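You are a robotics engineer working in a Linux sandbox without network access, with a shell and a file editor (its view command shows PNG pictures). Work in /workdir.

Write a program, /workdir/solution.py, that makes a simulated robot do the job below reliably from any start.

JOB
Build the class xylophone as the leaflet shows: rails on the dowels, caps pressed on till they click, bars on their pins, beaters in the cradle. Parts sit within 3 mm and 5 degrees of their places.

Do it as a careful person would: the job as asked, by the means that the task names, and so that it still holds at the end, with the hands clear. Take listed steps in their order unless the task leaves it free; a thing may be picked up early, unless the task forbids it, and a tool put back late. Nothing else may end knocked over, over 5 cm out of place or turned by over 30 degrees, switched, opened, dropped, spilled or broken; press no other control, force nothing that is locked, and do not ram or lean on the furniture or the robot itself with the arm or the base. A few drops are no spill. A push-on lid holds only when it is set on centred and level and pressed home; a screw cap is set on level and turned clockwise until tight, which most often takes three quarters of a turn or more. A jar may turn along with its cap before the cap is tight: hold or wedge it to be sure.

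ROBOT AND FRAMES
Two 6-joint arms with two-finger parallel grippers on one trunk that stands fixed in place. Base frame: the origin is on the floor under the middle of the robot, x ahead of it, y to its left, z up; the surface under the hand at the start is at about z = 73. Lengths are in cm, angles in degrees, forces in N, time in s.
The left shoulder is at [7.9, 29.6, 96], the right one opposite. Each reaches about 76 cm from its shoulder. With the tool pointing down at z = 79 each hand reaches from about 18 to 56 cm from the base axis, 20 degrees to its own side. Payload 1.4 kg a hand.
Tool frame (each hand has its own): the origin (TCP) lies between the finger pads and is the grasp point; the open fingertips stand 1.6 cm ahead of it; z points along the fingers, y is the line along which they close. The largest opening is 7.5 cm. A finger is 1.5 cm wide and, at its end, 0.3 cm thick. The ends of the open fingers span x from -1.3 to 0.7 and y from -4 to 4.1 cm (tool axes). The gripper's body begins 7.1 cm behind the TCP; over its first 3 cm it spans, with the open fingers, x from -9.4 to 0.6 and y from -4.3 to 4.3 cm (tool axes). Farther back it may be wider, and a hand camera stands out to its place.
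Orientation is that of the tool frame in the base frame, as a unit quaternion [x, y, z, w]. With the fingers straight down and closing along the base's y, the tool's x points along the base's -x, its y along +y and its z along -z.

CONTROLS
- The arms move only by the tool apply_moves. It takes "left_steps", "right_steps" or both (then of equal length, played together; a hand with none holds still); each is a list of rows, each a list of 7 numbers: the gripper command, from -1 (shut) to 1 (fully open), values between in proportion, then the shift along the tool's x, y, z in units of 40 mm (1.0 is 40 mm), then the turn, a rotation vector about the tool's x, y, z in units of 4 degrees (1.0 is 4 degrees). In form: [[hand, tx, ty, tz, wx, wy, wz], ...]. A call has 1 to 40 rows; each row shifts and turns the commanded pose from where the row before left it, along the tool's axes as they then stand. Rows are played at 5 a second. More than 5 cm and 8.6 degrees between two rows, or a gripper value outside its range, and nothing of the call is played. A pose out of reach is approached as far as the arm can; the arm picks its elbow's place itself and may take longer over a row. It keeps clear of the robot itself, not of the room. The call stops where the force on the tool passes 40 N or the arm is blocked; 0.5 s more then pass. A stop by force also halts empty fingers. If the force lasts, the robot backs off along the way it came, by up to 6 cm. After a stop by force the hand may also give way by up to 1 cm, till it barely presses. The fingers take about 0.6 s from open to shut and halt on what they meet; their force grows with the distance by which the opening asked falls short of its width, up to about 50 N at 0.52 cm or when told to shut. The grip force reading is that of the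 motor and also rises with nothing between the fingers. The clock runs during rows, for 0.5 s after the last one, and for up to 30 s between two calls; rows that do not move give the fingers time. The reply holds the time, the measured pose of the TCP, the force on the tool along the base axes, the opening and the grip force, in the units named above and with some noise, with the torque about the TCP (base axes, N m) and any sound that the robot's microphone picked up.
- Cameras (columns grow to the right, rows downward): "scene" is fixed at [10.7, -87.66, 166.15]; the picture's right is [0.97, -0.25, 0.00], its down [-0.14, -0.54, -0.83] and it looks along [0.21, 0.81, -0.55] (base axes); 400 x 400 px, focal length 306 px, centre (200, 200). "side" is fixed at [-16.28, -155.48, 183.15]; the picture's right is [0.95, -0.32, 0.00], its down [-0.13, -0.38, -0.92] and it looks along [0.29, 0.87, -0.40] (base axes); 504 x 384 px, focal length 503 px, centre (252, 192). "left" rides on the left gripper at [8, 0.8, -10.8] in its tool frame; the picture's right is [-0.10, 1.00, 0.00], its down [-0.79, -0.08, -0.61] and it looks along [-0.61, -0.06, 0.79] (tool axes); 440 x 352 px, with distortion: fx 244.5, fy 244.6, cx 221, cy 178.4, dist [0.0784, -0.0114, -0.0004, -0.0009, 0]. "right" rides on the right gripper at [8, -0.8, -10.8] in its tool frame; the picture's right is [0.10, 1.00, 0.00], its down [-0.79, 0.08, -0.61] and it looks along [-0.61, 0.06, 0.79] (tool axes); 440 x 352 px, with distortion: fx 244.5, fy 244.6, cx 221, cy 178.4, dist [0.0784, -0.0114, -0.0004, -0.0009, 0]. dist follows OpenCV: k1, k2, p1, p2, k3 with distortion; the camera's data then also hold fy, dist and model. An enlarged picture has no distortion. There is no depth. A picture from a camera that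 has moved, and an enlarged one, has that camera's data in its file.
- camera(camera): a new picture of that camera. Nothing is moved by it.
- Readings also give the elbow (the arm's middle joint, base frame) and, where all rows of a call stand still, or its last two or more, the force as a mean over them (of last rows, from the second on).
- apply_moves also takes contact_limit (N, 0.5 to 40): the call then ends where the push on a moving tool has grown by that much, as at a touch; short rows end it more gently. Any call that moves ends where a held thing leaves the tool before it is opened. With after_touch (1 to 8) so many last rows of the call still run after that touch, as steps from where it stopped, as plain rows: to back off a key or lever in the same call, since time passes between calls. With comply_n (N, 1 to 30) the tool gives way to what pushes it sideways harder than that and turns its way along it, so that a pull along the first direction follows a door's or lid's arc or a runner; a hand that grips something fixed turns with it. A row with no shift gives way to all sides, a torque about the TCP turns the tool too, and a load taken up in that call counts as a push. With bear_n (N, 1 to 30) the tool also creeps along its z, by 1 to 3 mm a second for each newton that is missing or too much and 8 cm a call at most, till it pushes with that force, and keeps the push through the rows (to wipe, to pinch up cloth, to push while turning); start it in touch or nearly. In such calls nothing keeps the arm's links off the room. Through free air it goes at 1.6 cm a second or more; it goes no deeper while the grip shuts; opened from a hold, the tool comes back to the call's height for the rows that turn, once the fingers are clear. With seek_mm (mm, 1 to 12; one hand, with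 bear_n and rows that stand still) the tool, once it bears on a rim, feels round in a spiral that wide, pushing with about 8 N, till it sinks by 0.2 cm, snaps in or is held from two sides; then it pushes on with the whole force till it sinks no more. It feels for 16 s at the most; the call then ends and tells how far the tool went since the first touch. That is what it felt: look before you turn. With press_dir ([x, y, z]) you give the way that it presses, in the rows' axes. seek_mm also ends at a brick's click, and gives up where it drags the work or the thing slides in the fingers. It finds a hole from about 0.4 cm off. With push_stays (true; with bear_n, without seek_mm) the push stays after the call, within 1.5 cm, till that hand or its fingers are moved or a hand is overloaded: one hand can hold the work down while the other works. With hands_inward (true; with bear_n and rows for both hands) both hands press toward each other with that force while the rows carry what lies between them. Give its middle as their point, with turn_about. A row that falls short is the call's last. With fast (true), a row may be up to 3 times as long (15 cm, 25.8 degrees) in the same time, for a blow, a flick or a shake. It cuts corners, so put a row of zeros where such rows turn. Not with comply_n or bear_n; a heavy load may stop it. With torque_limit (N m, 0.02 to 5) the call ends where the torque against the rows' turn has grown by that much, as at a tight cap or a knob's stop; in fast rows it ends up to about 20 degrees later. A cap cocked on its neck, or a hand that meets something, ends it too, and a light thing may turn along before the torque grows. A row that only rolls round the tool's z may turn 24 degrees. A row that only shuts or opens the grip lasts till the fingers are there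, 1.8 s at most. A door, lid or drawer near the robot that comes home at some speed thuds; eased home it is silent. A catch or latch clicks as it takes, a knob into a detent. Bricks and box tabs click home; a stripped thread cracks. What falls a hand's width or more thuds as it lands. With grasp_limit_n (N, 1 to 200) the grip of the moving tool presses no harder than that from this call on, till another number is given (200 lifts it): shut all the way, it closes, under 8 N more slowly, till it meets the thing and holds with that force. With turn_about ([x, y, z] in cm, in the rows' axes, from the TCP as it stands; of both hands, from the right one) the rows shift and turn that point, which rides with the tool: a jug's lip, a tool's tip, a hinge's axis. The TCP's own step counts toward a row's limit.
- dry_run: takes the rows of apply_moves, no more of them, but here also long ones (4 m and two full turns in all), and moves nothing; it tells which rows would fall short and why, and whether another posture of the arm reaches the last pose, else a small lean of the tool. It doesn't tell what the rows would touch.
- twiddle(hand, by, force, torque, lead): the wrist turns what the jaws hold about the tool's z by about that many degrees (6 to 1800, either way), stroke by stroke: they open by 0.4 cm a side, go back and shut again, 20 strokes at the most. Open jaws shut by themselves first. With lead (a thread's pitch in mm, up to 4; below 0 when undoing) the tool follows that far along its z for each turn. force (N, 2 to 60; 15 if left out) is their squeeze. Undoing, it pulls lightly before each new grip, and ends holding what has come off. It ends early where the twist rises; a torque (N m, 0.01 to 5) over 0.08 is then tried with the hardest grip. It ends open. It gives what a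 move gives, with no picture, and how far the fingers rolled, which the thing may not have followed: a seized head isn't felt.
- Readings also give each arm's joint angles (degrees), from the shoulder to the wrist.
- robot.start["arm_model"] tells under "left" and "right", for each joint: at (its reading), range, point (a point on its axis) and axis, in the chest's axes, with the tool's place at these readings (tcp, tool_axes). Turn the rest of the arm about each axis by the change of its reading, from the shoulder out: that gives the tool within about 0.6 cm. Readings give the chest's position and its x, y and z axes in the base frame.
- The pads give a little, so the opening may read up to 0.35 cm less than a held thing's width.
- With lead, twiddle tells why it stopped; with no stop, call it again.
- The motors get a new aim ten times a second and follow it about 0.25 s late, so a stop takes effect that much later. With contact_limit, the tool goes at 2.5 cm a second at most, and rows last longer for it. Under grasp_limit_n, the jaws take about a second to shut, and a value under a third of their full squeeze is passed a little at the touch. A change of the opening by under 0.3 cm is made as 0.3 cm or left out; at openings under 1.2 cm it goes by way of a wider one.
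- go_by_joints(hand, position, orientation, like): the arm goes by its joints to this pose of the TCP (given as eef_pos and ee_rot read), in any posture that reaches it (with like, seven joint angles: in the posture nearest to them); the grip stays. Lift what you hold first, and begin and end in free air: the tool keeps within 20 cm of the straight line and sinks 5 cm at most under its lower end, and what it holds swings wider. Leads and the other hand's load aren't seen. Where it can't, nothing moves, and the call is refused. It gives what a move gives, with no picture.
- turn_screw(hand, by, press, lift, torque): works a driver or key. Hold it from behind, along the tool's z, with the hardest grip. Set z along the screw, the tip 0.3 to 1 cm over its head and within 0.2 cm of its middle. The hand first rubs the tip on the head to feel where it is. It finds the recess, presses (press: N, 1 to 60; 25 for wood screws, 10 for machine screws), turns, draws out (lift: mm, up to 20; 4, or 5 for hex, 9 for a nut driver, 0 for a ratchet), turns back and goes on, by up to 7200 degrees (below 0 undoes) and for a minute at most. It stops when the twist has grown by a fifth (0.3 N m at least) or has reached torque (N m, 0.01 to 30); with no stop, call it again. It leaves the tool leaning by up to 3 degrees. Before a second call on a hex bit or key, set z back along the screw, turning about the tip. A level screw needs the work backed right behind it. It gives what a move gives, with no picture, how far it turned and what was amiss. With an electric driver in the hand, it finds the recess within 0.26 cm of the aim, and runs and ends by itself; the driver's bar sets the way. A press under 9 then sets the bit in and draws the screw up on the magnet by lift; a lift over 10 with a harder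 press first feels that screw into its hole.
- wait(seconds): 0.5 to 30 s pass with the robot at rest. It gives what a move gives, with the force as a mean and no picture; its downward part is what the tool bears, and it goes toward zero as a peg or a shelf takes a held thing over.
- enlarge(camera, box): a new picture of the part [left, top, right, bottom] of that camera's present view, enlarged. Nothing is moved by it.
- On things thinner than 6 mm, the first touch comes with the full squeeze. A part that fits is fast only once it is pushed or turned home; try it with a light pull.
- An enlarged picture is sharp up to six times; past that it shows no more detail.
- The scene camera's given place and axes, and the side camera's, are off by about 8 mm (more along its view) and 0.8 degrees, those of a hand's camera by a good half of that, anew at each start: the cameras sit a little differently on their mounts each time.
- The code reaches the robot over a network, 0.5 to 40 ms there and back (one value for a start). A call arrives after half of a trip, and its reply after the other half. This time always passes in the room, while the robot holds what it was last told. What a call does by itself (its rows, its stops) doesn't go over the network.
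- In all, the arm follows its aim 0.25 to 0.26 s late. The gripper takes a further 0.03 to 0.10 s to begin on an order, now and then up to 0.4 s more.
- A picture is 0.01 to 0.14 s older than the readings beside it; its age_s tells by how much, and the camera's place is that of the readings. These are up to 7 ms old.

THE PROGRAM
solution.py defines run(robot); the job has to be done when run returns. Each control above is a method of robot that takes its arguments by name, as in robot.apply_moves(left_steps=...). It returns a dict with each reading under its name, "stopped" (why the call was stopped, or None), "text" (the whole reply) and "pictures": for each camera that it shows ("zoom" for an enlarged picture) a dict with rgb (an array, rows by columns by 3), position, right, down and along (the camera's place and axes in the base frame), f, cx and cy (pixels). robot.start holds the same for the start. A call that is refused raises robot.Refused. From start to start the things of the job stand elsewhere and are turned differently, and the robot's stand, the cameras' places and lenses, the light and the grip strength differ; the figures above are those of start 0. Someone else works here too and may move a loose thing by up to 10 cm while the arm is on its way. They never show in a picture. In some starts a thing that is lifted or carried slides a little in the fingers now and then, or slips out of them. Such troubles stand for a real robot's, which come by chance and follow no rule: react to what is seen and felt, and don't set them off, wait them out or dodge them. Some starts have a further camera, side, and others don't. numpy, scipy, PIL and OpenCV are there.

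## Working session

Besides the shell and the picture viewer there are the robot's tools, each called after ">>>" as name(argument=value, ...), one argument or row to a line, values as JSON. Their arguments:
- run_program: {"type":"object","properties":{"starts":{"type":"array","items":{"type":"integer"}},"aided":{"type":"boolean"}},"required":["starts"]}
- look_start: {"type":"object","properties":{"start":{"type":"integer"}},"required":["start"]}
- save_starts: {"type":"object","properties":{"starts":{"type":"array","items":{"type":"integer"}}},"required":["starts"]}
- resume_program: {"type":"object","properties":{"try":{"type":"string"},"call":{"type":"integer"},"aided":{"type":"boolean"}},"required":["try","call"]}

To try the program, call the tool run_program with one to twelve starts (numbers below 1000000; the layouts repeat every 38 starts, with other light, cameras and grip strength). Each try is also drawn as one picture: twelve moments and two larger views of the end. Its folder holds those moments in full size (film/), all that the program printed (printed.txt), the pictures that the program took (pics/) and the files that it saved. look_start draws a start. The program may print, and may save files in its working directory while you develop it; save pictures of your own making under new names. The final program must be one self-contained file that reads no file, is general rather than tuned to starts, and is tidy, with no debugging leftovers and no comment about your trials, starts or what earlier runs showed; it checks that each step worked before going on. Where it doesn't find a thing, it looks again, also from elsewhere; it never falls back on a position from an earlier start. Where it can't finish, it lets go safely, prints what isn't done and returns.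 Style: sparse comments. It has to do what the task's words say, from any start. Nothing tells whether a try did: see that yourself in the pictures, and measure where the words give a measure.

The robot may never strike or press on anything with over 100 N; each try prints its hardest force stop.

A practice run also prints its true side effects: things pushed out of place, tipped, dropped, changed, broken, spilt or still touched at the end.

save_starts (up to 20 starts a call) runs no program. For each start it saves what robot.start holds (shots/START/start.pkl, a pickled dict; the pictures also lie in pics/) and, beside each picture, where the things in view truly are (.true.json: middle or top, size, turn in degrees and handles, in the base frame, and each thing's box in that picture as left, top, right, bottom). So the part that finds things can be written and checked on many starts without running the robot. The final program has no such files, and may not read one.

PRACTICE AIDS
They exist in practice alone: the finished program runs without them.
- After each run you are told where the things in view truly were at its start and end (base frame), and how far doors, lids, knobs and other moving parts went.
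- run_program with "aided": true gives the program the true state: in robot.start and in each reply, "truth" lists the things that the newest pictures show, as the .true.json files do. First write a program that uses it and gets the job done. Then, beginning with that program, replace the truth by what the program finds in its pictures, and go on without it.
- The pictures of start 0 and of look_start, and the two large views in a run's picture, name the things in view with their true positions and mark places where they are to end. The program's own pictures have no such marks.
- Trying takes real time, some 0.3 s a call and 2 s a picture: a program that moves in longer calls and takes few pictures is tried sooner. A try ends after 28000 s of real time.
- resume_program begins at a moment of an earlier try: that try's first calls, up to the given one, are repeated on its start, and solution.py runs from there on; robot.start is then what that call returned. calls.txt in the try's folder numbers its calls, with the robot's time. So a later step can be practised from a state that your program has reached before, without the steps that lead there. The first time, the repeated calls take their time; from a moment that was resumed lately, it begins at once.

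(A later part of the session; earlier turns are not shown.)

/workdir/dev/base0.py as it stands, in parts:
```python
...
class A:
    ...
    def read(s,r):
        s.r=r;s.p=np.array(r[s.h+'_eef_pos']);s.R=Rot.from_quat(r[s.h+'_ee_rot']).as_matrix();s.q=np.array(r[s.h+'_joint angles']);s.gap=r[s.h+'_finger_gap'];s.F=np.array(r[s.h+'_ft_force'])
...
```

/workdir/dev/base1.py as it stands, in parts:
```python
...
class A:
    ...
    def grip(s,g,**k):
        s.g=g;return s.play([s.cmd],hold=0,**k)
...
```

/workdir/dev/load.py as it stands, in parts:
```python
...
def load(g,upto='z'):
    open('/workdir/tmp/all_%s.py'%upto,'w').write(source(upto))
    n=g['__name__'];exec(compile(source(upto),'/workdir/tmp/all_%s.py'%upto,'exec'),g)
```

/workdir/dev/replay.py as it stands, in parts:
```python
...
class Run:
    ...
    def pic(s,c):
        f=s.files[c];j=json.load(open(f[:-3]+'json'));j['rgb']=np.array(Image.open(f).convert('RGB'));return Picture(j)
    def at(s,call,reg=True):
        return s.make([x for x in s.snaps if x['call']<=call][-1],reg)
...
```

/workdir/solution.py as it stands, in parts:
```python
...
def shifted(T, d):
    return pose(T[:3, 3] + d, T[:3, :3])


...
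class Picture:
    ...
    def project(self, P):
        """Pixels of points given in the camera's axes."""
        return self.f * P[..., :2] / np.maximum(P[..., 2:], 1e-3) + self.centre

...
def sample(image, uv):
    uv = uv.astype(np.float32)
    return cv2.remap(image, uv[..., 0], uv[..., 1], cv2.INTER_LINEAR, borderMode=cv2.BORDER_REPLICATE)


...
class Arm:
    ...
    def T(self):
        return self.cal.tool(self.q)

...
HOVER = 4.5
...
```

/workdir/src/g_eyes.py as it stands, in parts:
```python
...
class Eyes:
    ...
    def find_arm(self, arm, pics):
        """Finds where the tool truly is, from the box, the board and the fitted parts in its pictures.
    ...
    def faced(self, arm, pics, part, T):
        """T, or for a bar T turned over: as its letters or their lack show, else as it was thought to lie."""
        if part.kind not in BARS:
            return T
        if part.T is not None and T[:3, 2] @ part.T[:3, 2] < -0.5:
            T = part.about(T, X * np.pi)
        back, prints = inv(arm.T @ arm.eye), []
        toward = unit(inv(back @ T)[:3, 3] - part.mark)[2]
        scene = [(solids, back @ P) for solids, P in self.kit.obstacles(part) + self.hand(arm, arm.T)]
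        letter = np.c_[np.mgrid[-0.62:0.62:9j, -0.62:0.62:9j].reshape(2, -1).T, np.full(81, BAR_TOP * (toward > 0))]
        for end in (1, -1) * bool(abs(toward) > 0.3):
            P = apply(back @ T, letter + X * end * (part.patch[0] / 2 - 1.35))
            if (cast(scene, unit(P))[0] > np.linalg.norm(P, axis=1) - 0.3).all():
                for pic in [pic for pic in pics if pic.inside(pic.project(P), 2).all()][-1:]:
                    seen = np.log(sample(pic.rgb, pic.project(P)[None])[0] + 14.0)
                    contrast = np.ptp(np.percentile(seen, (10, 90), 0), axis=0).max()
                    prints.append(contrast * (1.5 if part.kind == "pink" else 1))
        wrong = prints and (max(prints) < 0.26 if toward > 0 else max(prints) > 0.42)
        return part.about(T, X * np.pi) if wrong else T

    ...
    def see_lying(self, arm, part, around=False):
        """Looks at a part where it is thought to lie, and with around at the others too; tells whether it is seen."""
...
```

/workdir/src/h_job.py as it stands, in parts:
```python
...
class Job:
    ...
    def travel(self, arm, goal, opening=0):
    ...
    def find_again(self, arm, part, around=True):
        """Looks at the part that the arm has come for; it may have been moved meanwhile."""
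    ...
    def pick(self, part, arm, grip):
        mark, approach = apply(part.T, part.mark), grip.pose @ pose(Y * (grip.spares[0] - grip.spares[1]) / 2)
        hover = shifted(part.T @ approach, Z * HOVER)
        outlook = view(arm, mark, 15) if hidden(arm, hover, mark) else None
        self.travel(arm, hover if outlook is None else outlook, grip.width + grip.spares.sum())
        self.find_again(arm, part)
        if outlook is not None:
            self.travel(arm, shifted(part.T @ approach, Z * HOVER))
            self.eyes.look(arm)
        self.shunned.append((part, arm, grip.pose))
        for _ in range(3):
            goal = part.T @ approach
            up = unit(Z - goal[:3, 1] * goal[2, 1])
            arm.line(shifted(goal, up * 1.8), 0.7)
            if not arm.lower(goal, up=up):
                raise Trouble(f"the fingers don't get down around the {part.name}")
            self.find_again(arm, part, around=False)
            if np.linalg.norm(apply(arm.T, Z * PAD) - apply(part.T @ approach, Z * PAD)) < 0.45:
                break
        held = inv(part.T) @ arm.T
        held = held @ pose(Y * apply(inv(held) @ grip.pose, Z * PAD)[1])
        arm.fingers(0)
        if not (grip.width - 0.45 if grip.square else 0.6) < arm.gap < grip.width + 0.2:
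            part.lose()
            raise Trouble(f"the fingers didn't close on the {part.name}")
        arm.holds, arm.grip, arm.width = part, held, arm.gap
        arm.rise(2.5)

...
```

```bash
cd /workdir/dev && cat > t23.py <<'EOF'
import pickle,numpy as np
np.set_printoptions(precision=2,suppress=True,linewidth=200)
R=sum((pickle.load(open('/workdir/tmp/let%d.pkl'%k,'rb')) for k in (0,1)),[])
c=np.array([np.ptp(np.log(r[4]+14),axis=0).max()*(1.5 if r[2]=='pink' else 1) for r in R]);plain=np.array([r[3] for r in R])>0
lo=np.array([r[4][0].min() for r in R]);hi=np.array([r[4][1][r[4][0].argmin()] for r in R]);pink=np.array([r[2]=='pink' for r in R])
print(len(R),'letter c',np.percentile(c[~plain],(0,.5,1,2,5,50)),'plain c',np.percentile(c[plain],(50,90,95,99,100)))
print('lo pink plain',np.percentile(lo[plain&pink],(5,50,75,90,100)),'others',np.percentile(lo[plain&~pink],(50,90,99,100)))
for k in np.flatnonzero(~plain)[np.argsort(c[~plain])[:14]]: print(R[k][:3],'%.2f'%c[k],R[k][4].round().ravel())
print()
for k in np.flatnonzero(plain)[np.argsort(-c[plain])[:6]]: print(R[k][:3],'%.2f'%c[k],R[k][4].round().ravel())
EOF
python3 t23.py
```

```text
3895 letter c [0.   0.15 0.19 0.31 0.59 1.32] plain c [0.2  0.41 0.54 0.82 1.37]
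lo pink plain [ 28.  89. 114. 149. 235.] others [ 25.    67.   162.58 207.  ]
('031_start437', 643, 'blue') 0.00 [254. 254. 254. 255. 255. 255.]
('031_start401', 716, 'pink') 0.01 [254. 254. 254. 255. 255. 255.]
('031_start437', 762, 'pink') 0.01 [254. 254. 254. 255. 255. 255.]
('035_start515', 713, 'pink') 0.06 [240. 220. 216. 245. 230. 223.]
('030_start306', 645, 'blue') 0.10 [206. 218. 244. 228. 236. 249.]
('035_start521', 636, 'pink') 0.13 [213. 190. 213. 217. 209. 222.]
('031_start445', 248, 'green') 0.14 [171. 193. 187. 198. 216. 217.]
('035_start521', 863, 'blue') 0.14 [219. 231. 252. 254. 255. 255.]
('030_start393', 703, 'pink') 0.15 [217. 183. 187. 223. 204. 202.]
('030_start326', 627, 'blue') 0.15 [190. 209. 240. 224. 234. 247.]
('035_start513', 608, 'pink') 0.16 [230. 203. 227. 237. 227. 239.]
('035_start514', 763, 'pink') 0.16 [235. 229. 223. 254. 247. 250.]
('035_start521', 809, 'blue') 0.17 [213. 226. 251. 254. 254. 255.]
('035_start521', 773, 'blue') 0.17 [181. 191. 221. 217. 219. 228.]

('035_start524', 486, 'orange') 1.37 [ 96.  52.  13. 128. 103.  92.]
('031_start409', 569, 'teal') 1.36 [ 8. 22. 13. 12. 93. 91.]
('035_start523', 377, 'teal') 1.18 [ 25. 125. 127. 113. 168. 174.]
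('031_start409', 386, 'teal') 1.17 [ 18. 113. 112.  89. 144. 144.]
('035_start519', 692, 'blue') 1.15 [ 33.  61. 102. 135. 147. 160.]
('031_start401', 543, 'teal') 1.15 [ 8. 24. 12. 14. 67. 68.]
```

```bash
cd /workdir/dev && cat >> t23.py <<'EOF'
print()
for lim in (140,150,160):
    m=lo<lim;print(lim,'letters missed',(c[~plain&m]<.26).sum(),'of',(~plain&m).sum(),'skipped',(~plain&~m).sum(),'pink plain kept',m[plain&pink].mean().round(2))
for k in np.flatnonzero(~plain&(lo<160)&(c<.3)): print(R[k][:3],'%.2f'%c[k],R[k][4].round().ravel())
EOF
python3 t23.py | tail -n +25; cd ../runs; grep -h -B2 "beater has moved\|beater isn't seated" 035_start51[3589]/log.txt | grep -v "reg \|^--\|TROUBLE\|fingers" | cut -c1-170
```

```text
140 letters missed 0 of 1728 skipped 85 pink plain kept 0.86
150 letters missed 0 of 1752 skipped 61 pink plain kept 0.9
160 letters missed 0 of 1758 skipped 55 pink plain kept 0.93
[957 1092]   detect beater 0.66 box [ 6.56 41.36  3.48] up [-0.39  0.01  0.92] 
[957 1092]   see lying beater 1 [0.43]  [ 6.5  -0.44  1.6 ] [ 4.9  22.23 -4.72] box [ 6.56 41.36  3.48] tilt 22.8 
[1014 1162]   detect beater 1.00 box [-0.07 40.3   1.94] up [-0.  0.  1.] 
[1014 1162]   see lying beater 1 [0.0]  [-6.63 -1.06 -1.53] [ -3.12 -22.57  13.7 ] box [-0.07 40.3   1.94] tilt 0.1 
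[844 928]   see lying beater 1 [0.99]  [-0.11  0.23  0.12] [0.31 0.   0.21] box [-9.29  0.23  2.77] tilt 0.3 
[822 953]   see lying beater 1 [0.51]  [-0.01  1.03 -0.03] [-0.    0.01 -5.57] box [-0.   41.24  1.9 ] tilt 0.1 
[830 962]   see lying beater 1 [0.86]  [ 0.01 -1.01  0.02] [0.01 0.02 5.47] box [ 0.01 40.23  1.92] tilt 0.1 
[862 922]   see lying beater 1 [0.84]  [ 0.06 -0.23  0.02] [-0.06 -0.    0.18] box [-5.92 -0.23  2.67] tilt 0.1 
```

```bash
cd /workdir && python3 - <<'EOF'
p='src/g_eyes.py';s=open(p).read()
a='''                    seen = np.log(sample(pic.rgb, pic.project(P)[None])[0] + 14.0)
                    contrast = np.ptp(np.percentile(seen, (10, 90), 0), axis=0).max()
                    prints.append(contrast * (1.5 if part.kind == "pink" else 1))
'''
b='''                    dark, light = np.percentile(sample(pic.rgb, pic.project(P)[None])[0] + 14.0, (10, 90), 0)
                    contrast = np.log(light / dark).max() * (1.5 if part.kind == "pink" else 1)
                    glare = contrast < 0.42 and dark.min() > 164
                    prints += [contrast] * (not glare)
'''
assert a in s;s=s.replace(a,b);open(p,'w').write(s)
p='src/h_job.py';s=open(p).read()
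a='''        self.find_again(arm, part)
        if outlook is not None:
            self.travel(arm, shifted(part.T @ approach, Z * HOVER))
            self.eyes.look(arm)
        self.shunned.append((part, arm, grip.pose))
'''
b='''        self.shunned.append((part, arm, grip.pose))
        self.find_again(arm, part)
        if outlook is not None:
            self.travel(arm, shifted(part.T @ approach, Z * HOVER))
            self.eyes.look(arm)
'''
assert a in s;s=s.replace(a,b);open(p,'w').write(s)
EOF
cd dev && cat > t21.py <<'EOF'
from replay import *
r=Run('035_start521')
for c in (755,764,773,809,863):
    e,a,pics=r.at(c,False);part=[p for p in e.kit.parts if p.kind=='blue'][0];before=part.T[2,2]
    def look(arm,point=None,zoom=2.5):
        e.find_arm(arm,pics);return pics
    e.look=look;print(c,round(before),e.see_lying(a,part,True),round(part.T[2,2]))
EOF
python3 t21.py; cd ..; awk 'length>120' src/*.py; python3 dev/build.py dbg && timeout 500 python3 dev/mock.py 5 2>&1 | tail -2 | cut -c1-300; python3 dev/build.py; cp solution.py tmp/final_c.py; python3 dev/build.py dbg
```

```text
755 1 True 1
764 -1 True 1
773 1 True 1
809 1 True 1
863 1 True 1
2026 lines
rai@79 rai@124 cap@169 cap@209 cap@250 cap@291 red@334 set0 ora@408 yel@451 gre@496 tea@542 blu@588 pur@633 pin@679 set0 bea@754 bea@798 set2 | looks 12 real 114
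not in place: []
1890 lines
2026 lines
```

>>> run_program(
  starts=[525,526,527,528,529,530,531,532,533,534,535,559],
)

```text
start 525: the program ran to its end; ended at 1052 s after 941 calls; force stops 0; side effects: none; picture: runs/036_start525/film.png
truly, at the start (base frame, cm): pinned felt rail middle [30.3, -6.0, 75.7], turned -90.0 degrees; pinned felt rail middle [34.3, -6.0, 75.7], turned -90.0 degrees; red note bar middle [29.1, -32.9, 74.7], turned -20.0 degrees; orange note bar middle [51.7, 24.5, 74.7], turned -90.0 degrees; yellow note bar middle [51.7, -41.4, 74.7], turned -90.0 degrees; green note bar middle [36.3, 18.0, 74.7], turned -76.0 degrees; teal note bar middle [51.7, -26.7, 74.7], turned -90.0 degrees; blue note bar middle [51.7, 29.4, 74.7], turned -90.0 degrees; purple note bar middle [51.7, -36.5, 74.7], turned -90.0 degrees; pink note bar middle [51.7, 19.6, 74.7], turned -90.0 degrees; xylophone beater middle [49.9, 34.2, 76.1], turned 90.0 degrees; xylophone beater middle [49.8, -46.2, 76.1], turned 90.0 degrees; black dowel cap middle [38.2, 29.9, 75.0], turned 159.0 degrees; black dowel cap middle [37.5, 23.7, 75.0], turned 142.0 degrees; black dowel cap middle [40.6, -38.3, 75.0], turned -144.0 degrees; black dowel cap middle [36.6, -43.1, 75.0], turned -165.0 degrees
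truly, at the end (base frame, cm): pinned felt rail middle [49.1, -5.9, 79.7], turned -87.0 degrees; pinned felt rail middle [57.1, -5.9, 79.7], turned -94.0 degrees; red note bar middle [53.1, 5.4, 80.2], turned -91.0 degrees; orange note bar middle [53.1, 2.2, 80.2], turned -90.0 degrees; yellow note bar middle [53.1, -1.0, 80.2], turned -90.0 degrees; green note bar middle [53.2, -4.2, 80.2], turned -90.0 degrees; teal note bar middle [53.2, -7.4, 80.2], turned -90.0 degrees; blue note bar middle [53.1, -10.6, 80.2], turned 90.0 degrees; purple note bar middle [53.0, -13.8, 80.2], turned -90.0 degrees; pink note bar middle [53.1, -17.2, 80.2], turned 90.0 degrees; xylophone beater middle [42.9, -6.8, 76.9], turned 1.0 degrees; xylophone beater middle [39.7, -7.0, 76.9], turned 180.0 degrees; black dowel cap middle [48.2, 9.7, 80.2], turned 155.0 degrees; black dowel cap middle [58.1, 9.7, 80.2], turned 54.0 degrees; black dowel cap middle [50.1, -21.7, 80.2], turned 130.0 degrees; black dowel cap middle [56.1, -21.7, 80.2], turned -124.0 degrees
rai@57 rai@101 cap@157 cap@199 cap@246 cap@307 red@352 ora@394 yel@438 gre@481 tea@529 blu@572 set0 pur@645 pin@686 set0 bea@755 [771 beater has moved] [779 beater has moved] bea@841 | looks 6 real 1174

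start 526: the program ran to its end; ended at 1151 s after 1043 calls; force stops 0; side effects: none; picture: runs/036_start526/film.png
truly, at the start (base frame, cm): pinned felt rail middle [35.3, -11.0, 75.7], turned -90.0 degrees; pinned felt rail middle [39.3, -11.0, 75.7], turned -90.0 degrees; red note bar middle [62.0, -39.6, 74.7], turned -81.0 degrees; orange note bar middle [56.7, 19.5, 74.7], turned -90.0 degrees; yellow note bar middle [56.7, -46.4, 74.7], turned -90.0 degrees; green note bar middle [56.7, 9.7, 74.7], turned -90.0 degrees; teal note bar middle [50.7, -31.8, 74.7], turned 82.0 degrees; blue note bar middle [56.7, 24.4, 74.7], turned -90.0 degrees; purple note bar middle [37.9, -44.7, 74.7], turned -62.0 degrees; pink note bar middle [56.7, 14.6, 74.7], turned -90.0 degrees; xylophone beater middle [54.9, 29.2, 76.1], turned 91.0 degrees; xylophone beater middle [54.8, -51.2, 76.1], turned 91.0 degrees; black dowel cap middle [41.7, 19.8, 75.0], turned 71.0 degrees; black dowel cap middle [48.9, -41.6, 75.0], turned -12.0 degrees; black dowel cap middle [37.8, -33.2, 75.0], turned -38.0 degrees; xylophone work board middle [49.6, -11.0, 74.8], turned -90.0 degrees
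truly, at the end (base frame, cm): pinned felt rail middle [62.1, -10.9, 79.7], turned -94.0 degrees; pinned felt rail middle [54.1, -10.9, 79.7], turned -87.0 degrees; red note bar middle [58.2, 0.3, 80.2], turned -91.0 degrees; orange note bar middle [58.2, -2.9, 80.2], turned -91.0 degrees; yellow note bar middle [58.1, -6.0, 80.2], turned -90.0 degrees; green note bar middle [58.2, -9.2, 80.2], turned -90.0 degrees; teal note bar middle [58.2, -12.4, 80.2], turned 90.0 degrees; blue note bar middle [58.2, -15.6, 80.2], turned 90.0 degrees; purple note bar middle [58.2, -18.8, 80.2], turned -90.0 degrees; pink note bar middle [58.2, -22.1, 80.2], turned -90.0 degrees; xylophone beater middle [47.8, -11.7, 76.9], turned 0.0 degrees; xylophone beater middle [44.6, -12.1, 76.9], turned 0.0 degrees; black dowel cap middle [53.1, 4.7, 80.2], turned -16.0 degrees; black dowel cap middle [61.1, -26.6, 80.2], turned 105.0 degrees; black dowel cap middle [55.1, -26.6, 80.2], turned -139.0 degrees; xylophone work board middle [49.6, -11.0, 74.8], turned -90.0 degrees
rai@57 lose rail [63 rail isn't where it was] rai@111 cap@156 [197 stopped in row 5 (left hand): arm was blocked;] cap@200 cap@242 cap@338 red@382 ora@424 yel@462 gre@503 set0 tea@601 blu@643 set0 pur@717 pin@776 set0 bea@847 bea@899 [913 beater has moved] lose beater [932 fingers didn't close on beater] | looks 8 real 1299

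start 527: the program ran to its end; ended at 997 s after 925 calls; force stops 0; side effects: none; picture: runs/036_start527/film.png
truly, at the start (base frame, cm): pinned felt rail middle [25.3, -6.0, 75.7], turned -90.0 degrees; pinned felt rail middle [29.3, -6.0, 75.7], turned -90.0 degrees; red note bar middle [46.7, -31.6, 74.7], turned -90.0 degrees; orange note bar middle [46.7, 24.5, 74.7], turned -90.0 degrees; yellow note bar middle [46.7, -41.4, 74.7], turned -90.0 degrees; green note bar middle [46.7, 14.7, 74.7], turned -90.0 degrees; teal note bar middle [46.7, -26.7, 74.7], turned -90.0 degrees; blue note bar middle [46.7, 29.4, 74.7], turned -90.0 degrees; purple note bar middle [46.7, -36.5, 74.7], turned -90.0 degrees; pink note bar middle [46.7, 19.6, 74.7], turned -90.0 degrees; xylophone beater middle [44.9, 34.2, 76.1], turned 91.0 degrees; xylophone beater middle [44.8, -46.2, 76.1], turned 91.0 degrees; black dowel cap middle [32.3, 20.7, 75.0], turned -63.0 degrees; black dowel cap middle [30.5, -29.1, 75.0], turned 13.0 degrees; xylophone work board middle [39.6, -6.0, 74.8], turned -90.0 degrees; xylophone sound box middle [43.9, -6.0, 77.3], turned -90.0 degrees
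truly, at the end (base frame, cm): pinned felt rail middle [44.2, -5.9, 79.7], turned -87.0 degrees; pinned felt rail middle [52.2, -6.0, 79.7], turned -94.0 degrees; red note bar middle [48.2, 5.3, 80.2], turned -90.0 degrees; orange note bar middle [48.3, 2.2, 80.2], turned -90.0 degrees; yellow note bar middle [48.3, -1.1, 80.2], turned -91.0 degrees; green note bar middle [48.3, -4.2, 80.2], turned -90.0 degrees; teal note bar middle [48.2, -7.4, 80.2], turned -90.0 degrees; blue note bar middle [48.2, -10.6, 80.2], turned 90.0 degrees; purple note bar middle [48.2, -13.8, 80.2], turned -90.0 degrees; pink note bar middle [48.1, -17.2, 80.2], turned 90.0 degrees; xylophone beater middle [37.9, -6.9, 76.9], turned 0.0 degrees; xylophone beater middle [34.7, -7.0, 76.9], turned -180.0 degrees; black dowel cap middle [53.1, 9.6, 80.2], turned -69.0 degrees; black power lead middle [61.1, -44.2, 73.3]; purple patch lead middle [61.1, 33.0, 73.3]; black power plug middle [59.0, -33.0, 73.6], turned 0.0 degrees
rai@54 rai@98 cap@140 cap@183 cap@228 cap@276 red@321 ora@366 yel@419 gre@467 tea@514 blu@558 set0 pur@635 pin@679 set0 bea@752 [769 beater has moved] [777 beater has moved] bea@825 | looks 6 real 1100

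start 528: the program ran to its end; ended at 982 s after 895 calls; force stops 0; side effects: none; picture: runs/036_start528/film.png
truly, at the start (base frame, cm): pinned felt rail middle [34.8, -14.1, 75.7], turned 88.0 degrees; pinned felt rail middle [39.3, -16.0, 75.7], turned -90.0 degrees; red note bar middle [56.7, -41.6, 74.7], turned -90.0 degrees; orange note bar middle [56.7, 14.5, 74.7], turned -90.0 degrees; yellow note bar middle [56.7, -51.4, 74.7], turned -90.0 degrees; green note bar middle [43.0, 10.2, 74.7], turned -10.0 degrees; teal note bar middle [56.7, -36.7, 74.7], turned -90.0 degrees; blue note bar middle [56.7, 19.4, 74.7], turned -90.0 degrees; purple note bar middle [61.7, -46.2, 74.7], turned -86.0 degrees; pink note bar middle [56.7, 9.6, 74.7], turned -90.0 degrees; xylophone beater middle [54.9, 24.2, 76.1], turned 91.0 degrees; xylophone beater middle [54.8, -56.2, 76.1], turned 91.0 degrees; black dowel cap middle [38.0, 13.9, 75.0], turned 112.0 degrees; black dowel cap middle [41.6, -35.1, 75.0], turned 148.0 degrees; black dowel cap middle [37.8, -45.0, 75.0], turned 23.0 degrees; xylophone work board middle [49.6, -16.0, 74.8], turned -90.0 degrees
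truly, at the end (base frame, cm): pinned felt rail middle [54.1, -15.9, 79.7], turned 94.0 degrees; pinned felt rail middle [62.1, -16.0, 79.7], turned -94.0 degrees; red note bar middle [58.0, -4.7, 80.2], turned -91.0 degrees; orange note bar middle [58.1, -7.9, 80.2], turned 89.0 degrees; yellow note bar middle [58.0, -11.1, 80.2], turned -91.0 degrees; green note bar middle [57.9, -14.2, 80.2], turned -91.0 degrees; teal note bar middle [58.1, -17.4, 80.2], turned -91.0 degrees; blue note bar middle [58.2, -20.6, 80.2], turned -91.0 degrees; purple note bar middle [58.1, -23.8, 80.2], turned -91.0 degrees; pink note bar middle [58.1, -27.2, 80.2], turned -90.0 degrees; xylophone beater middle [47.8, -17.0, 76.9], turned 0.0 degrees; xylophone beater middle [44.6, -16.9, 76.9], turned 0.0 degrees; black dowel cap middle [55.1, -31.7, 80.2], turned 67.0 degrees; black dowel cap middle [53.2, -0.3, 80.2], turned 42.0 degrees; xylophone work board middle [49.6, -16.0, 74.8], turned -90.0 degrees
rai@55 rai@99 cap@141 cap@189 cap@235 cap@280 red@326 ora@369 set0 yel@442 gre@481 tea@524 blu@567 set0 pur@639 pin@681 set0 bea@752 bea@797 | looks 6 real 1097

start 529: the program ran to its end; ended at 1202 s after 1027 calls; force stops 0; side effects: none; picture: runs/036_start529/film.png
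truly, at the start (base frame, cm): pinned felt rail middle [30.3, -11.0, 75.7], turned -90.0 degrees; pinned felt rail middle [34.3, -11.0, 75.7], turned -90.0 degrees; red note bar middle [51.7, -36.6, 74.7], turned -90.0 degrees; orange note bar middle [51.7, 19.5, 74.7], turned -90.0 degrees; yellow note bar middle [51.7, -46.4, 74.7], turned -90.0 degrees; green note bar middle [51.7, 9.7, 74.7], turned -90.0 degrees; teal note bar middle [51.7, -31.7, 74.7], turned -90.0 degrees; blue note bar middle [51.7, 24.4, 74.7], turned -90.0 degrees; purple note bar middle [51.7, -41.5, 74.7], turned -90.0 degrees; pink note bar middle [51.7, 14.6, 74.7], turned -90.0 degrees; xylophone beater middle [49.9, 29.2, 76.1], turned 91.0 degrees; xylophone beater middle [49.8, -51.2, 76.1], turned 91.0 degrees; black dowel cap middle [39.1, 17.5, 75.0], turned 139.0 degrees; black dowel cap middle [33.8, 14.0, 75.0], turned -153.0 degrees; black dowel cap middle [35.3, -41.1, 75.0], turned -5.0 degrees; black dowel cap middle [61.0, -41.7, 75.0], turned 102.0 degrees
truly, at the end (base frame, cm): pinned felt rail middle [49.2, -10.9, 79.7], turned -86.0 degrees; pinned felt rail middle [57.2, -10.9, 79.7], turned -94.0 degrees; red note bar middle [53.3, 0.3, 80.2], turned -91.0 degrees; orange note bar middle [53.2, -2.8, 80.2], turned -90.0 degrees; yellow note bar middle [53.2, -6.1, 80.2], turned -92.0 degrees; green note bar middle [53.3, -9.2, 80.2], turned -90.0 degrees; teal note bar middle [53.2, -12.4, 80.2], turned -90.0 degrees; blue note bar middle [53.3, -15.6, 80.2], turned -90.0 degrees; purple note bar middle [53.3, -18.8, 80.2], turned -90.0 degrees; pink note bar middle [53.1, -22.2, 80.2], turned 90.0 degrees; xylophone beater middle [42.9, -12.0, 76.9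], turned 1.0 degrees; xylophone beater middle [39.8, -12.0, 76.9], turned 180.0 degrees; black dowel cap middle [58.1, 4.7, 80.2], turned -169.0 degrees; black dowel cap middle [48.1, 4.7, 80.2], turned 60.0 degrees; black dowel cap middle [50.1, -26.6, 80.2], turned -168.0 degrees; black power plug middle [64.0, -38.0, 73.6], turned 0.0 degrees
rai@55 rai@103 cap@149 cap@196 cap@244 cap@287 lose cap [294 cap isn't where it was] red@390 ora@447 yel@505 gre@548 tea@592 blu@635 set0 pur@710 pin@757 set0 bea@832 [848 beater has moved] [856 beater has moved] [872 beater has moved] [880 beater has moved] bea@929 | looks 14 real 1327

start 530: the program ran to its end; ended at 1220 s after 1074 calls; force stops 0; side effects: none; picture: runs/036_start530/film.png
truly, at the start (base frame, cm): pinned felt rail middle [30.3, -6.0, 75.7], turned -90.0 degrees; pinned felt rail middle [34.3, -6.0, 75.7], turned -90.0 degrees; red note bar middle [51.7, -31.6, 74.7], turned -90.0 degrees; orange note bar middle [51.7, 24.5, 74.7], turned -90.0 degrees; yellow note bar middle [51.7, -41.4, 74.7], turned -90.0 degrees; green note bar middle [51.7, 14.7, 74.7], turned -90.0 degrees; teal note bar middle [51.7, -26.7, 74.7], turned -90.0 degrees; blue note bar middle [51.7, 29.4, 74.7], turned -90.0 degrees; purple note bar middle [51.7, -36.5, 74.7], turned -90.0 degrees; pink note bar middle [31.8, 22.9, 74.7], turned 166.0 degrees; xylophone beater middle [49.9, 34.2, 76.1], turned 91.0 degrees; xylophone beater middle [49.8, -46.2, 76.1], turned 91.0 degrees; black dowel cap middle [33.5, 14.2, 75.0], turned 69.0 degrees; black dowel cap middle [49.2, 19.7, 75.0], turned 18.0 degrees; black dowel cap middle [34.7, -29.6, 75.0], turned -118.0 degrees; black dowel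 cap middle [62.3, -38.4, 73.8], turned 57.0 degrees
truly, at the end (base frame, cm): pinned felt rail middle [49.1, -5.9, 79.7], turned -86.0 degrees; pinned felt rail middle [57.1, -5.9, 79.7], turned -94.0 degrees; red note bar middle [53.0, 5.3, 80.2], turned -90.0 degrees; orange note bar middle [53.2, 2.2, 80.2], turned -90.0 degrees; yellow note bar middle [53.0, -1.1, 80.2], turned -91.0 degrees; green note bar middle [53.0, -4.2, 80.2], turned -90.0 degrees; teal note bar middle [53.0, -7.4, 80.2], turned -90.0 degrees; blue note bar middle [53.0, -10.6, 80.2], turned -90.0 degrees; purple note bar middle [53.0, -13.8, 80.2], turned -90.0 degrees; pink note bar middle [53.0, -17.2, 80.2], turned 92.0 degrees; xylophone beater middle [43.0, -7.0, 76.9], turned 0.0 degrees; xylophone beater middle [39.8, -7.0, 76.9], turned 180.0 degrees; black dowel cap middle [58.1, 9.7, 80.2], turned 41.0 degrees; black dowel cap middle [48.2, 9.7, 80.2], turned -94.0 degrees; black dowel cap middle [56.1, -21.7, 80.2], turned 161.0 degrees; black dowel cap middle [50.1, -21.7, 80.2], turned -171.0 degrees
rai@65 rai@108 [126 stopped in row 5 (right hand): held thing left] lose rail cap@188 [234 stopped in row 5 (left hand): arm was blocked;] cap@237 cap@285 cap@331 set20 lose cap set20 lose cap red@444 ora@485 yel@528 gre@574 tea@616 [636 stopped in row 11 (right hand): held thing lef] lose teal set50 lose teal set50 lose teal blu@775 set0 pur@845 pin@889 bea@931 bea@977 | looks 13 real 1358

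start 531: the program ran to its end; ended at 1218 s after 1084 calls; force stops 0; side effects: none; picture: runs/036_start531/film.png
truly, at the start (base frame, cm): pinned felt rail middle [35.3, 4.0, 75.7], turned -90.0 degrees; pinned felt rail middle [39.3, 4.0, 75.7], turned -90.0 degrees; red note bar middle [56.7, -21.6, 74.7], turned -90.0 degrees; orange note bar middle [56.7, 34.5, 74.7], turned -90.0 degrees; yellow note bar middle [56.7, -31.4, 74.7], turned -90.0 degrees; green note bar middle [56.7, 24.7, 74.7], turned -90.0 degrees; teal note bar middle [36.0, -25.9, 74.7], turned 134.0 degrees; blue note bar middle [56.7, 39.4, 74.7], turned -90.0 degrees; purple note bar middle [56.7, -26.5, 74.7], turned -90.0 degrees; pink note bar middle [56.7, 29.6, 74.7], turned -90.0 degrees; xylophone beater middle [54.9, 44.2, 76.1], turned 91.0 degrees; xylophone beater middle [54.8, -36.2, 76.1], turned 91.0 degrees; black dowel cap middle [48.3, 48.4, 73.8], turned -164.0 degrees; black dowel cap middle [44.9, -20.2, 75.0], turned -159.0 degrees; black dowel cap middle [52.1, -16.4, 75.0], turned 177.0 degrees
truly, at the end (base frame, cm): pinned felt rail middle [54.1, 4.1, 79.7], turned -86.0 degrees; pinned felt rail middle [62.1, 4.0, 79.7], turned -93.0 degrees; red note bar middle [58.0, 15.3, 80.2], turned 90.0 degrees; orange note bar middle [58.2, 12.2, 80.2], turned -90.0 degrees; yellow note bar middle [58.1, 8.9, 80.2], turned 89.0 degrees; green note bar middle [58.2, 5.7, 80.2], turned -91.0 degrees; teal note bar middle [58.1, 2.5, 80.2], turned 89.0 degrees; blue note bar middle [58.2, -0.8, 80.2], turned -92.0 degrees; purple note bar middle [58.1, -3.9, 80.2], turned -91.0 degrees; pink note bar middle [58.2, -7.2, 80.2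], turned 90.0 degrees; xylophone beater middle [48.0, 3.0, 76.9], turned 0.0 degrees; xylophone beater middle [44.8, 2.8, 76.9], turned 0.0 degrees; black dowel cap middle [63.1, 19.7, 80.2], turned -110.0 degrees; black dowel cap middle [55.1, -11.7, 80.2], turned -143.0 degrees
rai@55 rai@99 cap@156 cap@202 cap@254 cap@312 red@357 set0 lose red [391 red bar isn't where it was] ora@440 yel@480 [487 yellow bar has moved] set0 gre@560 tea@603 blu@657 pur@702 pin@745 set0 bea@814 [832 beater has moved] [841 beater has moved] [856 beater has moved] [864 beater has moved] bea@909 set2 [982 beater isn't seated] | looks 7 real 1307

start 532: the program ran to its end; ended at 1084 s after 969 calls; force stops 0; side effects: none; picture: runs/036_start532/film.png
truly, at the start (base frame, cm): pinned felt rail middle [22.5, 14.3, 75.6], turned 98.0 degrees; pinned felt rail middle [29.3, -1.0, 75.7], turned -90.0 degrees; red note bar middle [46.7, -26.6, 74.7], turned -90.0 degrees; orange note bar middle [46.7, 29.5, 74.7], turned -90.0 degrees; yellow note bar middle [46.7, -36.4, 74.7], turned -90.0 degrees; green note bar middle [46.7, 19.7, 74.7], turned -90.0 degrees; teal note bar middle [46.7, -21.7, 74.7], turned -90.0 degrees; blue note bar middle [47.9, 33.9, 74.7], turned 93.0 degrees; purple note bar middle [46.7, -31.5, 74.7], turned -90.0 degrees; pink note bar middle [45.1, 24.3, 74.7], turned 84.0 degrees; xylophone beater middle [44.9, 39.2, 76.1], turned 91.0 degrees; xylophone beater middle [44.8, -41.2, 76.1], turned 91.0 degrees; black dowel cap middle [30.7, 23.9, 75.0], turned 81.0 degrees; black dowel cap middle [29.4, 27.0, 75.0], turned -72.0 degrees; xylophone work board middle [39.6, -1.0, 74.8], turned -90.0 degrees; xylophone sound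 box middle [43.9, -1.0, 77.3], turned -90.0 degrees
truly, at the end (base frame, cm): pinned felt rail middle [44.1, -0.9, 79.7], turned 94.0 degrees; pinned felt rail middle [52.1, -0.9, 79.7], turned -93.0 degrees; red note bar middle [48.1, 10.3, 80.2], turned -90.0 degrees; orange note bar middle [48.2, 7.2, 80.2], turned -90.0 degrees; yellow note bar middle [48.1, 4.0, 80.2], turned -90.0 degrees; green note bar middle [48.0, 0.8, 80.2], turned -90.0 degrees; teal note bar middle [48.2, -2.4, 80.2], turned -90.0 degrees; blue note bar middle [48.2, -5.6, 80.2], turned 90.0 degrees; purple note bar middle [48.1, -8.8, 80.2], turned -90.0 degrees; pink note bar middle [48.0, -12.2, 80.2], turned -90.0 degrees; xylophone beater middle [37.8, -2.0, 76.9], turned 0.0 degrees; xylophone beater middle [34.7, -2.0, 76.9], turned 0.0 degrees; black dowel cap middle [53.1, 14.7, 80.2], turned 20.0 degrees; black dowel cap middle [43.1, 14.7, 80.2], turned 25.0 degrees; black power lead middle [61.1, -39.2, 73.3]; purple patch lead middle [61.1, 38.0, 73.3]
rai@53 set0 rai@128 set0 cap@203 cap@245 cap@290 cap@334 [342 cap has moved] red@393 ora@437 yel@494 gre@538 tea@580 blu@625 pur@667 pin@716 set0 bea@795 bea@839 set2 | looks 6 real 1174

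start 533: the program ran to its end; ended at 877 s after 859 calls; force stops 0; side effects: none; picture: runs/036_start533/film.png
truly, at the start (base frame, cm): pinned felt rail middle [35.3, -11.0, 75.7], turned -90.0 degrees; pinned felt rail middle [39.3, -11.0, 75.7], turned -90.0 degrees; red note bar middle [56.7, -36.6, 74.7], turned -90.0 degrees; orange note bar middle [56.7, 19.5, 74.7], turned -90.0 degrees; yellow note bar middle [56.7, -46.4, 74.7], turned -90.0 degrees; green note bar middle [37.6, 21.4, 74.7], turned 91.0 degrees; teal note bar middle [56.7, -31.7, 74.7], turned -90.0 degrees; blue note bar middle [56.7, 24.4, 74.7], turned -90.0 degrees; purple note bar middle [40.9, -42.2, 74.7], turned -31.0 degrees; pink note bar middle [56.7, 14.6, 74.7], turned -90.0 degrees; xylophone beater middle [54.9, 29.2, 76.1], turned 90.0 degrees; xylophone beater middle [54.8, -51.2, 76.1], turned 90.0 degrees; black dowel cap middle [45.1, 25.3, 75.0], turned -124.0 degrees; black dowel cap middle [34.5, 10.5, 75.0], turned -150.0 degrees; black dowel cap middle [31.4, -27.6, 73.8], turned -102.0 degrees; xylophone work board middle [49.6, -11.0, 74.8], turned -90.0 degrees
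truly, at the end (base frame, cm): pinned felt rail middle [54.1, -11.1, 79.7], turned -86.0 degrees; pinned felt rail middle [62.2, -11.1, 79.7], turned -94.0 degrees; red note bar middle [56.7, -36.6, 74.7], turned -90.0 degrees; orange note bar middle [56.7, 19.5, 74.7], turned -90.0 degrees; yellow note bar middle [56.7, -46.4, 74.7], turned -90.0 degrees; green note bar middle [37.6, 21.4, 74.7], turned 91.0 degrees; teal note bar middle [56.7, -31.7, 74.7], turned -90.0 degrees; blue note bar middle [56.7, 24.4, 74.7], turned -90.0 degrees; purple note bar middle [40.9, -42.2, 74.7], turned -31.0 degrees; pink note bar middle [56.7, 14.6, 74.7], turned -90.0 degrees; xylophone beater middle [54.9, 29.2, 76.1], turned 91.0 degrees; xylophone beater middle [54.8, -51.2, 76.1], turned 91.0 degrees; black dowel cap middle [45.1, 25.3, 75.0], turned -124.0 degrees; black dowel cap middle [63.2, 4.5, 80.4], turned -70.0 degrees; black dowel cap middle [62.1, -42.6, 75.0], turned 72.0 degrees
Not finished: the cap doesn't get to its place. Still to be fitted: cap, cap, cap, cap, red bar, orange bar, yellow bar, green bar, teal bar, blue bar, purple bar, pink bar, beater, beater.
rai@57 rai@98 cap@142 [184 stopped in row 5 (left hand): arm was blocked;] [187 cap isn't seated] [239 stopped in row 5 (left hand): arm was blocked;] [242 cap isn't seated] [288 stopped in row 5 (left hand): arm was blocked;] [291 cap isn't seated] [332 stopped in row 5 (left hand): arm was blocked;] [335 cap isn't seated] [378 stopped in row 5 (left hand): arm was blocked;] [381 cap isn't seated] [426 stopped in row 5 (left hand): arm was blocked;] [429 cap isn't seated] [466 stopped in row 5 (left hand): arm was blocked;] [469 cap isn't seated] [516 stopped in row 5 (left hand): arm was blocked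 ] [519 cap isn't seated] [558 stopped in row 5 (left hand): arm was blocked;] [561 cap isn't seated] [599 stopped in row 5 (left hand): arm was blocked;] [602 cap isn't seated] [649 stopped in row 5 (left hand): arm was blocked ] [652 cap isn't seated] [705 stopped in row 5 (left hand): arm was blocked;] [708 cap isn't seated] [752 stopped in row 5 (left hand): arm was blocked ] [755 cap isn't seated] [793 stopped in row 5 (left hand): arm was blocked;] [796 cap isn't seated] [838 stopped in row 5 (left hand): arm was blocked;] [841 cap isn't seated] [856 cap has moved] [858 cap doesn't get to its place] | looks 6 real 1129

start 534: the program ran to its end; ended at 1025 s after 908 calls; force stops 0; side effects: none; picture: runs/036_start534/film.png
truly, at the start (base frame, cm): pinned felt rail middle [35.3, -1.0, 75.7], turned -90.0 degrees; pinned felt rail middle [39.3, -1.0, 75.7], turned -90.0 degrees; red note bar middle [56.7, -26.6, 74.7], turned -90.0 degrees; orange note bar middle [51.3, 28.8, 74.7], turned 89.0 degrees; yellow note bar middle [56.7, -36.4, 74.7], turned -90.0 degrees; green note bar middle [56.7, 19.7, 74.7], turned -90.0 degrees; teal note bar middle [60.3, -22.4, 74.7], turned 91.0 degrees; blue note bar middle [56.7, 34.4, 74.7], turned -90.0 degrees; purple note bar middle [56.7, -31.5, 74.7], turned -90.0 degrees; pink note bar middle [50.9, 23.8, 74.7], turned -86.0 degrees; xylophone beater middle [54.9, 39.2, 76.1], turned 91.0 degrees; xylophone beater middle [54.8, -41.2, 76.1], turned 91.0 degrees; black dowel cap middle [37.2, 19.8, 75.0], turned 145.0 degrees; black dowel cap middle [44.4, -35.1, 75.0], turned -9.0 degrees; black dowel cap middle [47.5, -32.0, 75.0], turned -96.0 degrees; xylophone work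 board middle [49.6, -1.0, 74.8], turned -90.0 degrees
truly, at the end (base frame, cm): pinned felt rail middle [54.1, -0.9, 79.7], turned -86.0 degrees; pinned felt rail middle [62.0, -0.9, 79.7], turned -94.0 degrees; red note bar middle [58.2, 10.3, 80.2], turned 90.0 degrees; orange note bar middle [58.1, 7.1, 80.2], turned 88.0 degrees; yellow note bar middle [58.2, 3.9, 80.2], turned -92.0 degrees; green note bar middle [58.0, 0.8, 80.2], turned -90.0 degrees; teal note bar middle [58.0, -2.5, 80.2], turned 88.0 degrees; blue note bar middle [58.2, -5.6, 80.2], turned -91.0 degrees; purple note bar middle [58.2, -8.8, 80.2], turned -90.0 degrees; pink note bar middle [58.1, -12.1, 80.2], turned 90.0 degrees; xylophone beater middle [48.0, -1.9, 76.9], turned 0.0 degrees; xylophone beater middle [44.7, -2.0, 76.9], turned 0.0 degrees; black dowel cap middle [53.1, 14.7, 80.2], turned 69.0 degrees; black dowel cap middle [55.1, -16.7, 80.2], turned 102.0 degrees; black dowel cap middle [61.1, -16.7, 80.2], turned 11.0 degrees
rai@51 rai@94 cap@137 cap@174 cap@217 cap@265 red@312 set0 ora@384 yel@427 gre@470 tea@511 [518 teal bar has moved] blu@562 pur@602 pin@644 set0 bea@714 [731 beater has moved] [739 beater has moved] bea@784 set2 | looks 6 real 1106

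start 535: the program ran to its end; ended at 1101 s after 986 calls; force stops 0; side effects: none; picture: runs/036_start535/film.png
truly, at the start (base frame, cm): pinned felt rail middle [25.3, -6.0, 75.7], turned -90.0 degrees; pinned felt rail middle [29.3, -6.0, 75.7], turned -90.0 degrees; red note bar middle [38.3, -30.6, 74.7], turned 90.0 degrees; orange note bar middle [46.7, 24.5, 74.7], turned -90.0 degrees; yellow note bar middle [47.1, -39.3, 74.7], turned -110.0 degrees; green note bar middle [46.7, 14.7, 74.7], turned -90.0 degrees; teal note bar middle [46.7, -26.7, 74.7], turned -90.0 degrees; blue note bar middle [46.7, 29.4, 74.7], turned -90.0 degrees; purple note bar middle [30.7, -41.3, 74.7], turned -6.0 degrees; pink note bar middle [46.7, 19.6, 74.7], turned -90.0 degrees; xylophone beater middle [44.9, 34.2, 76.1], turned 91.0 degrees; xylophone beater middle [44.8, -46.2, 76.1], turned 91.0 degrees; black dowel cap middle [29.1, 27.0, 75.0], turned 144.0 degrees; black dowel cap middle [37.7, 29.4, 75.0], turned -103.0 degrees; black dowel cap middle [25.7, -30.7, 75.0], turned 47.0 degrees; black dowel cap middle [34.7, -38.6, 75.0], turned -180.0 degrees
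truly, at the end (base frame, cm): pinned felt rail middle [44.1, -6.0, 79.7], turned -87.0 degrees; pinned felt rail middle [52.1, -6.0, 79.7], turned -94.0 degrees; red note bar middle [48.0, 5.3, 80.2], turned 89.0 degrees; orange note bar middle [48.2, 2.1, 80.2], turned -90.0 degrees; yellow note bar middle [48.1, -1.2, 80.2], turned -92.0 degrees; green note bar middle [48.0, -4.3, 80.2], turned -91.0 degrees; teal note bar middle [48.0, -7.5, 80.2], turned -91.0 degrees; blue note bar middle [48.0, -10.7, 80.2], turned 89.0 degrees; purple note bar middle [48.1, -13.9, 80.2], turned 89.0 degrees; pink note bar middle [48.0, -17.2, 80.2], turned 90.0 degrees; xylophone beater middle [37.9, -6.9, 76.9], turned 0.0 degrees; xylophone beater middle [34.6, -7.1, 76.9], turned 180.0 degrees; black dowel cap middle [53.1, 9.6, 80.2], turned 50.0 degrees; black dowel cap middle [43.1, 9.6, 80.2], turned -55.0 degrees; black power lead middle [61.1, -44.2, 73.3]; black power plug middle [59.0, -33.0, 73.6], turned 0.0 degrees
rai@92 set0 rai@160 cap@208 cap@253 cap@297 cap@340 red@389 ora@434 yel@480 gre@525 [532 green bar has moved] tea@580 blu@624 set0 pur@701 pin@747 set0 bea@817 [834 beater has moved] [842 beater has moved] bea@888 | looks 12 real 1211

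start 559: the program ran to its end; ended at 1234 s after 1064 calls; force stops 0; side effects: none; picture: runs/036_start559/film.png
truly, at the start (base frame, cm): pinned felt rail middle [35.3, -6.0, 75.7], turned -90.0 degrees; pinned felt rail middle [39.3, -6.0, 75.7], turned -90.0 degrees; red note bar middle [49.3, -32.3, 74.7], turned -90.0 degrees; orange note bar middle [56.7, 24.5, 74.7], turned -90.0 degrees; yellow note bar middle [56.7, -41.4, 74.7], turned -90.0 degrees; green note bar middle [56.7, 14.7, 74.7], turned -90.0 degrees; teal note bar middle [56.7, -26.7, 74.7], turned -90.0 degrees; blue note bar middle [38.3, 27.0, 74.7], turned -116.0 degrees; purple note bar middle [53.6, -37.0, 74.7], turned 85.0 degrees; pink note bar middle [56.7, 19.6, 74.7], turned -90.0 degrees; xylophone beater middle [54.9, 34.2, 76.1], turned 91.0 degrees; xylophone beater middle [54.8, -46.2, 76.1], turned 91.0 degrees; black dowel cap middle [46.9, 17.0, 75.0], turned -103.0 degrees; black dowel cap middle [45.4, -42.4, 75.0], turned 53.0 degrees; black dowel cap middle [33.9, -32.0, 75.0], turned 71.0 degrees; xylophone work board middle [49.6, -6.0, 74.8], turned -90.0 degrees
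truly, at the end (base frame, cm): pinned felt rail middle [54.0, -5.9, 79.7], turned -86.0 degrees; pinned felt rail middle [62.0, -5.9, 79.7], turned -94.0 degrees; red note bar middle [58.1, 5.3, 80.2], turned 89.0 degrees; orange note bar middle [58.0, 2.1, 80.2], turned -91.0 degrees; yellow note bar middle [58.1, -1.1, 80.2], turned -91.0 degrees; green note bar middle [58.2, -4.2, 80.2], turned -90.0 degrees; teal note bar middle [58.2, -7.4, 80.2], turned -90.0 degrees; blue note bar middle [58.2, -10.6, 80.2], turned 90.0 degrees; purple note bar middle [58.0, -13.8, 80.2], turned 90.0 degrees; pink note bar middle [58.1, -17.2, 80.2], turned 90.0 degrees; xylophone beater middle [47.8, -7.1, 76.9], turned 0.0 degrees; xylophone beater middle [44.7, -7.0, 76.9], turned 0.0 degrees; black dowel cap middle [63.1, 9.7, 80.2], turned -112.0 degrees
rai@54 rai@100 cap@147 cap@192 cap@236 set0 cap@316 set20 lose cap set0 red@433 set0 ora@503 yel@548 gre@591 tea@632 blu@674 set0 pur@760 pin@800 set0 bea@873 [891 beater has moved] [899 beater has moved] [916 beater has moved] [924 beater has moved] bea@968 | looks 7 real 1353
```

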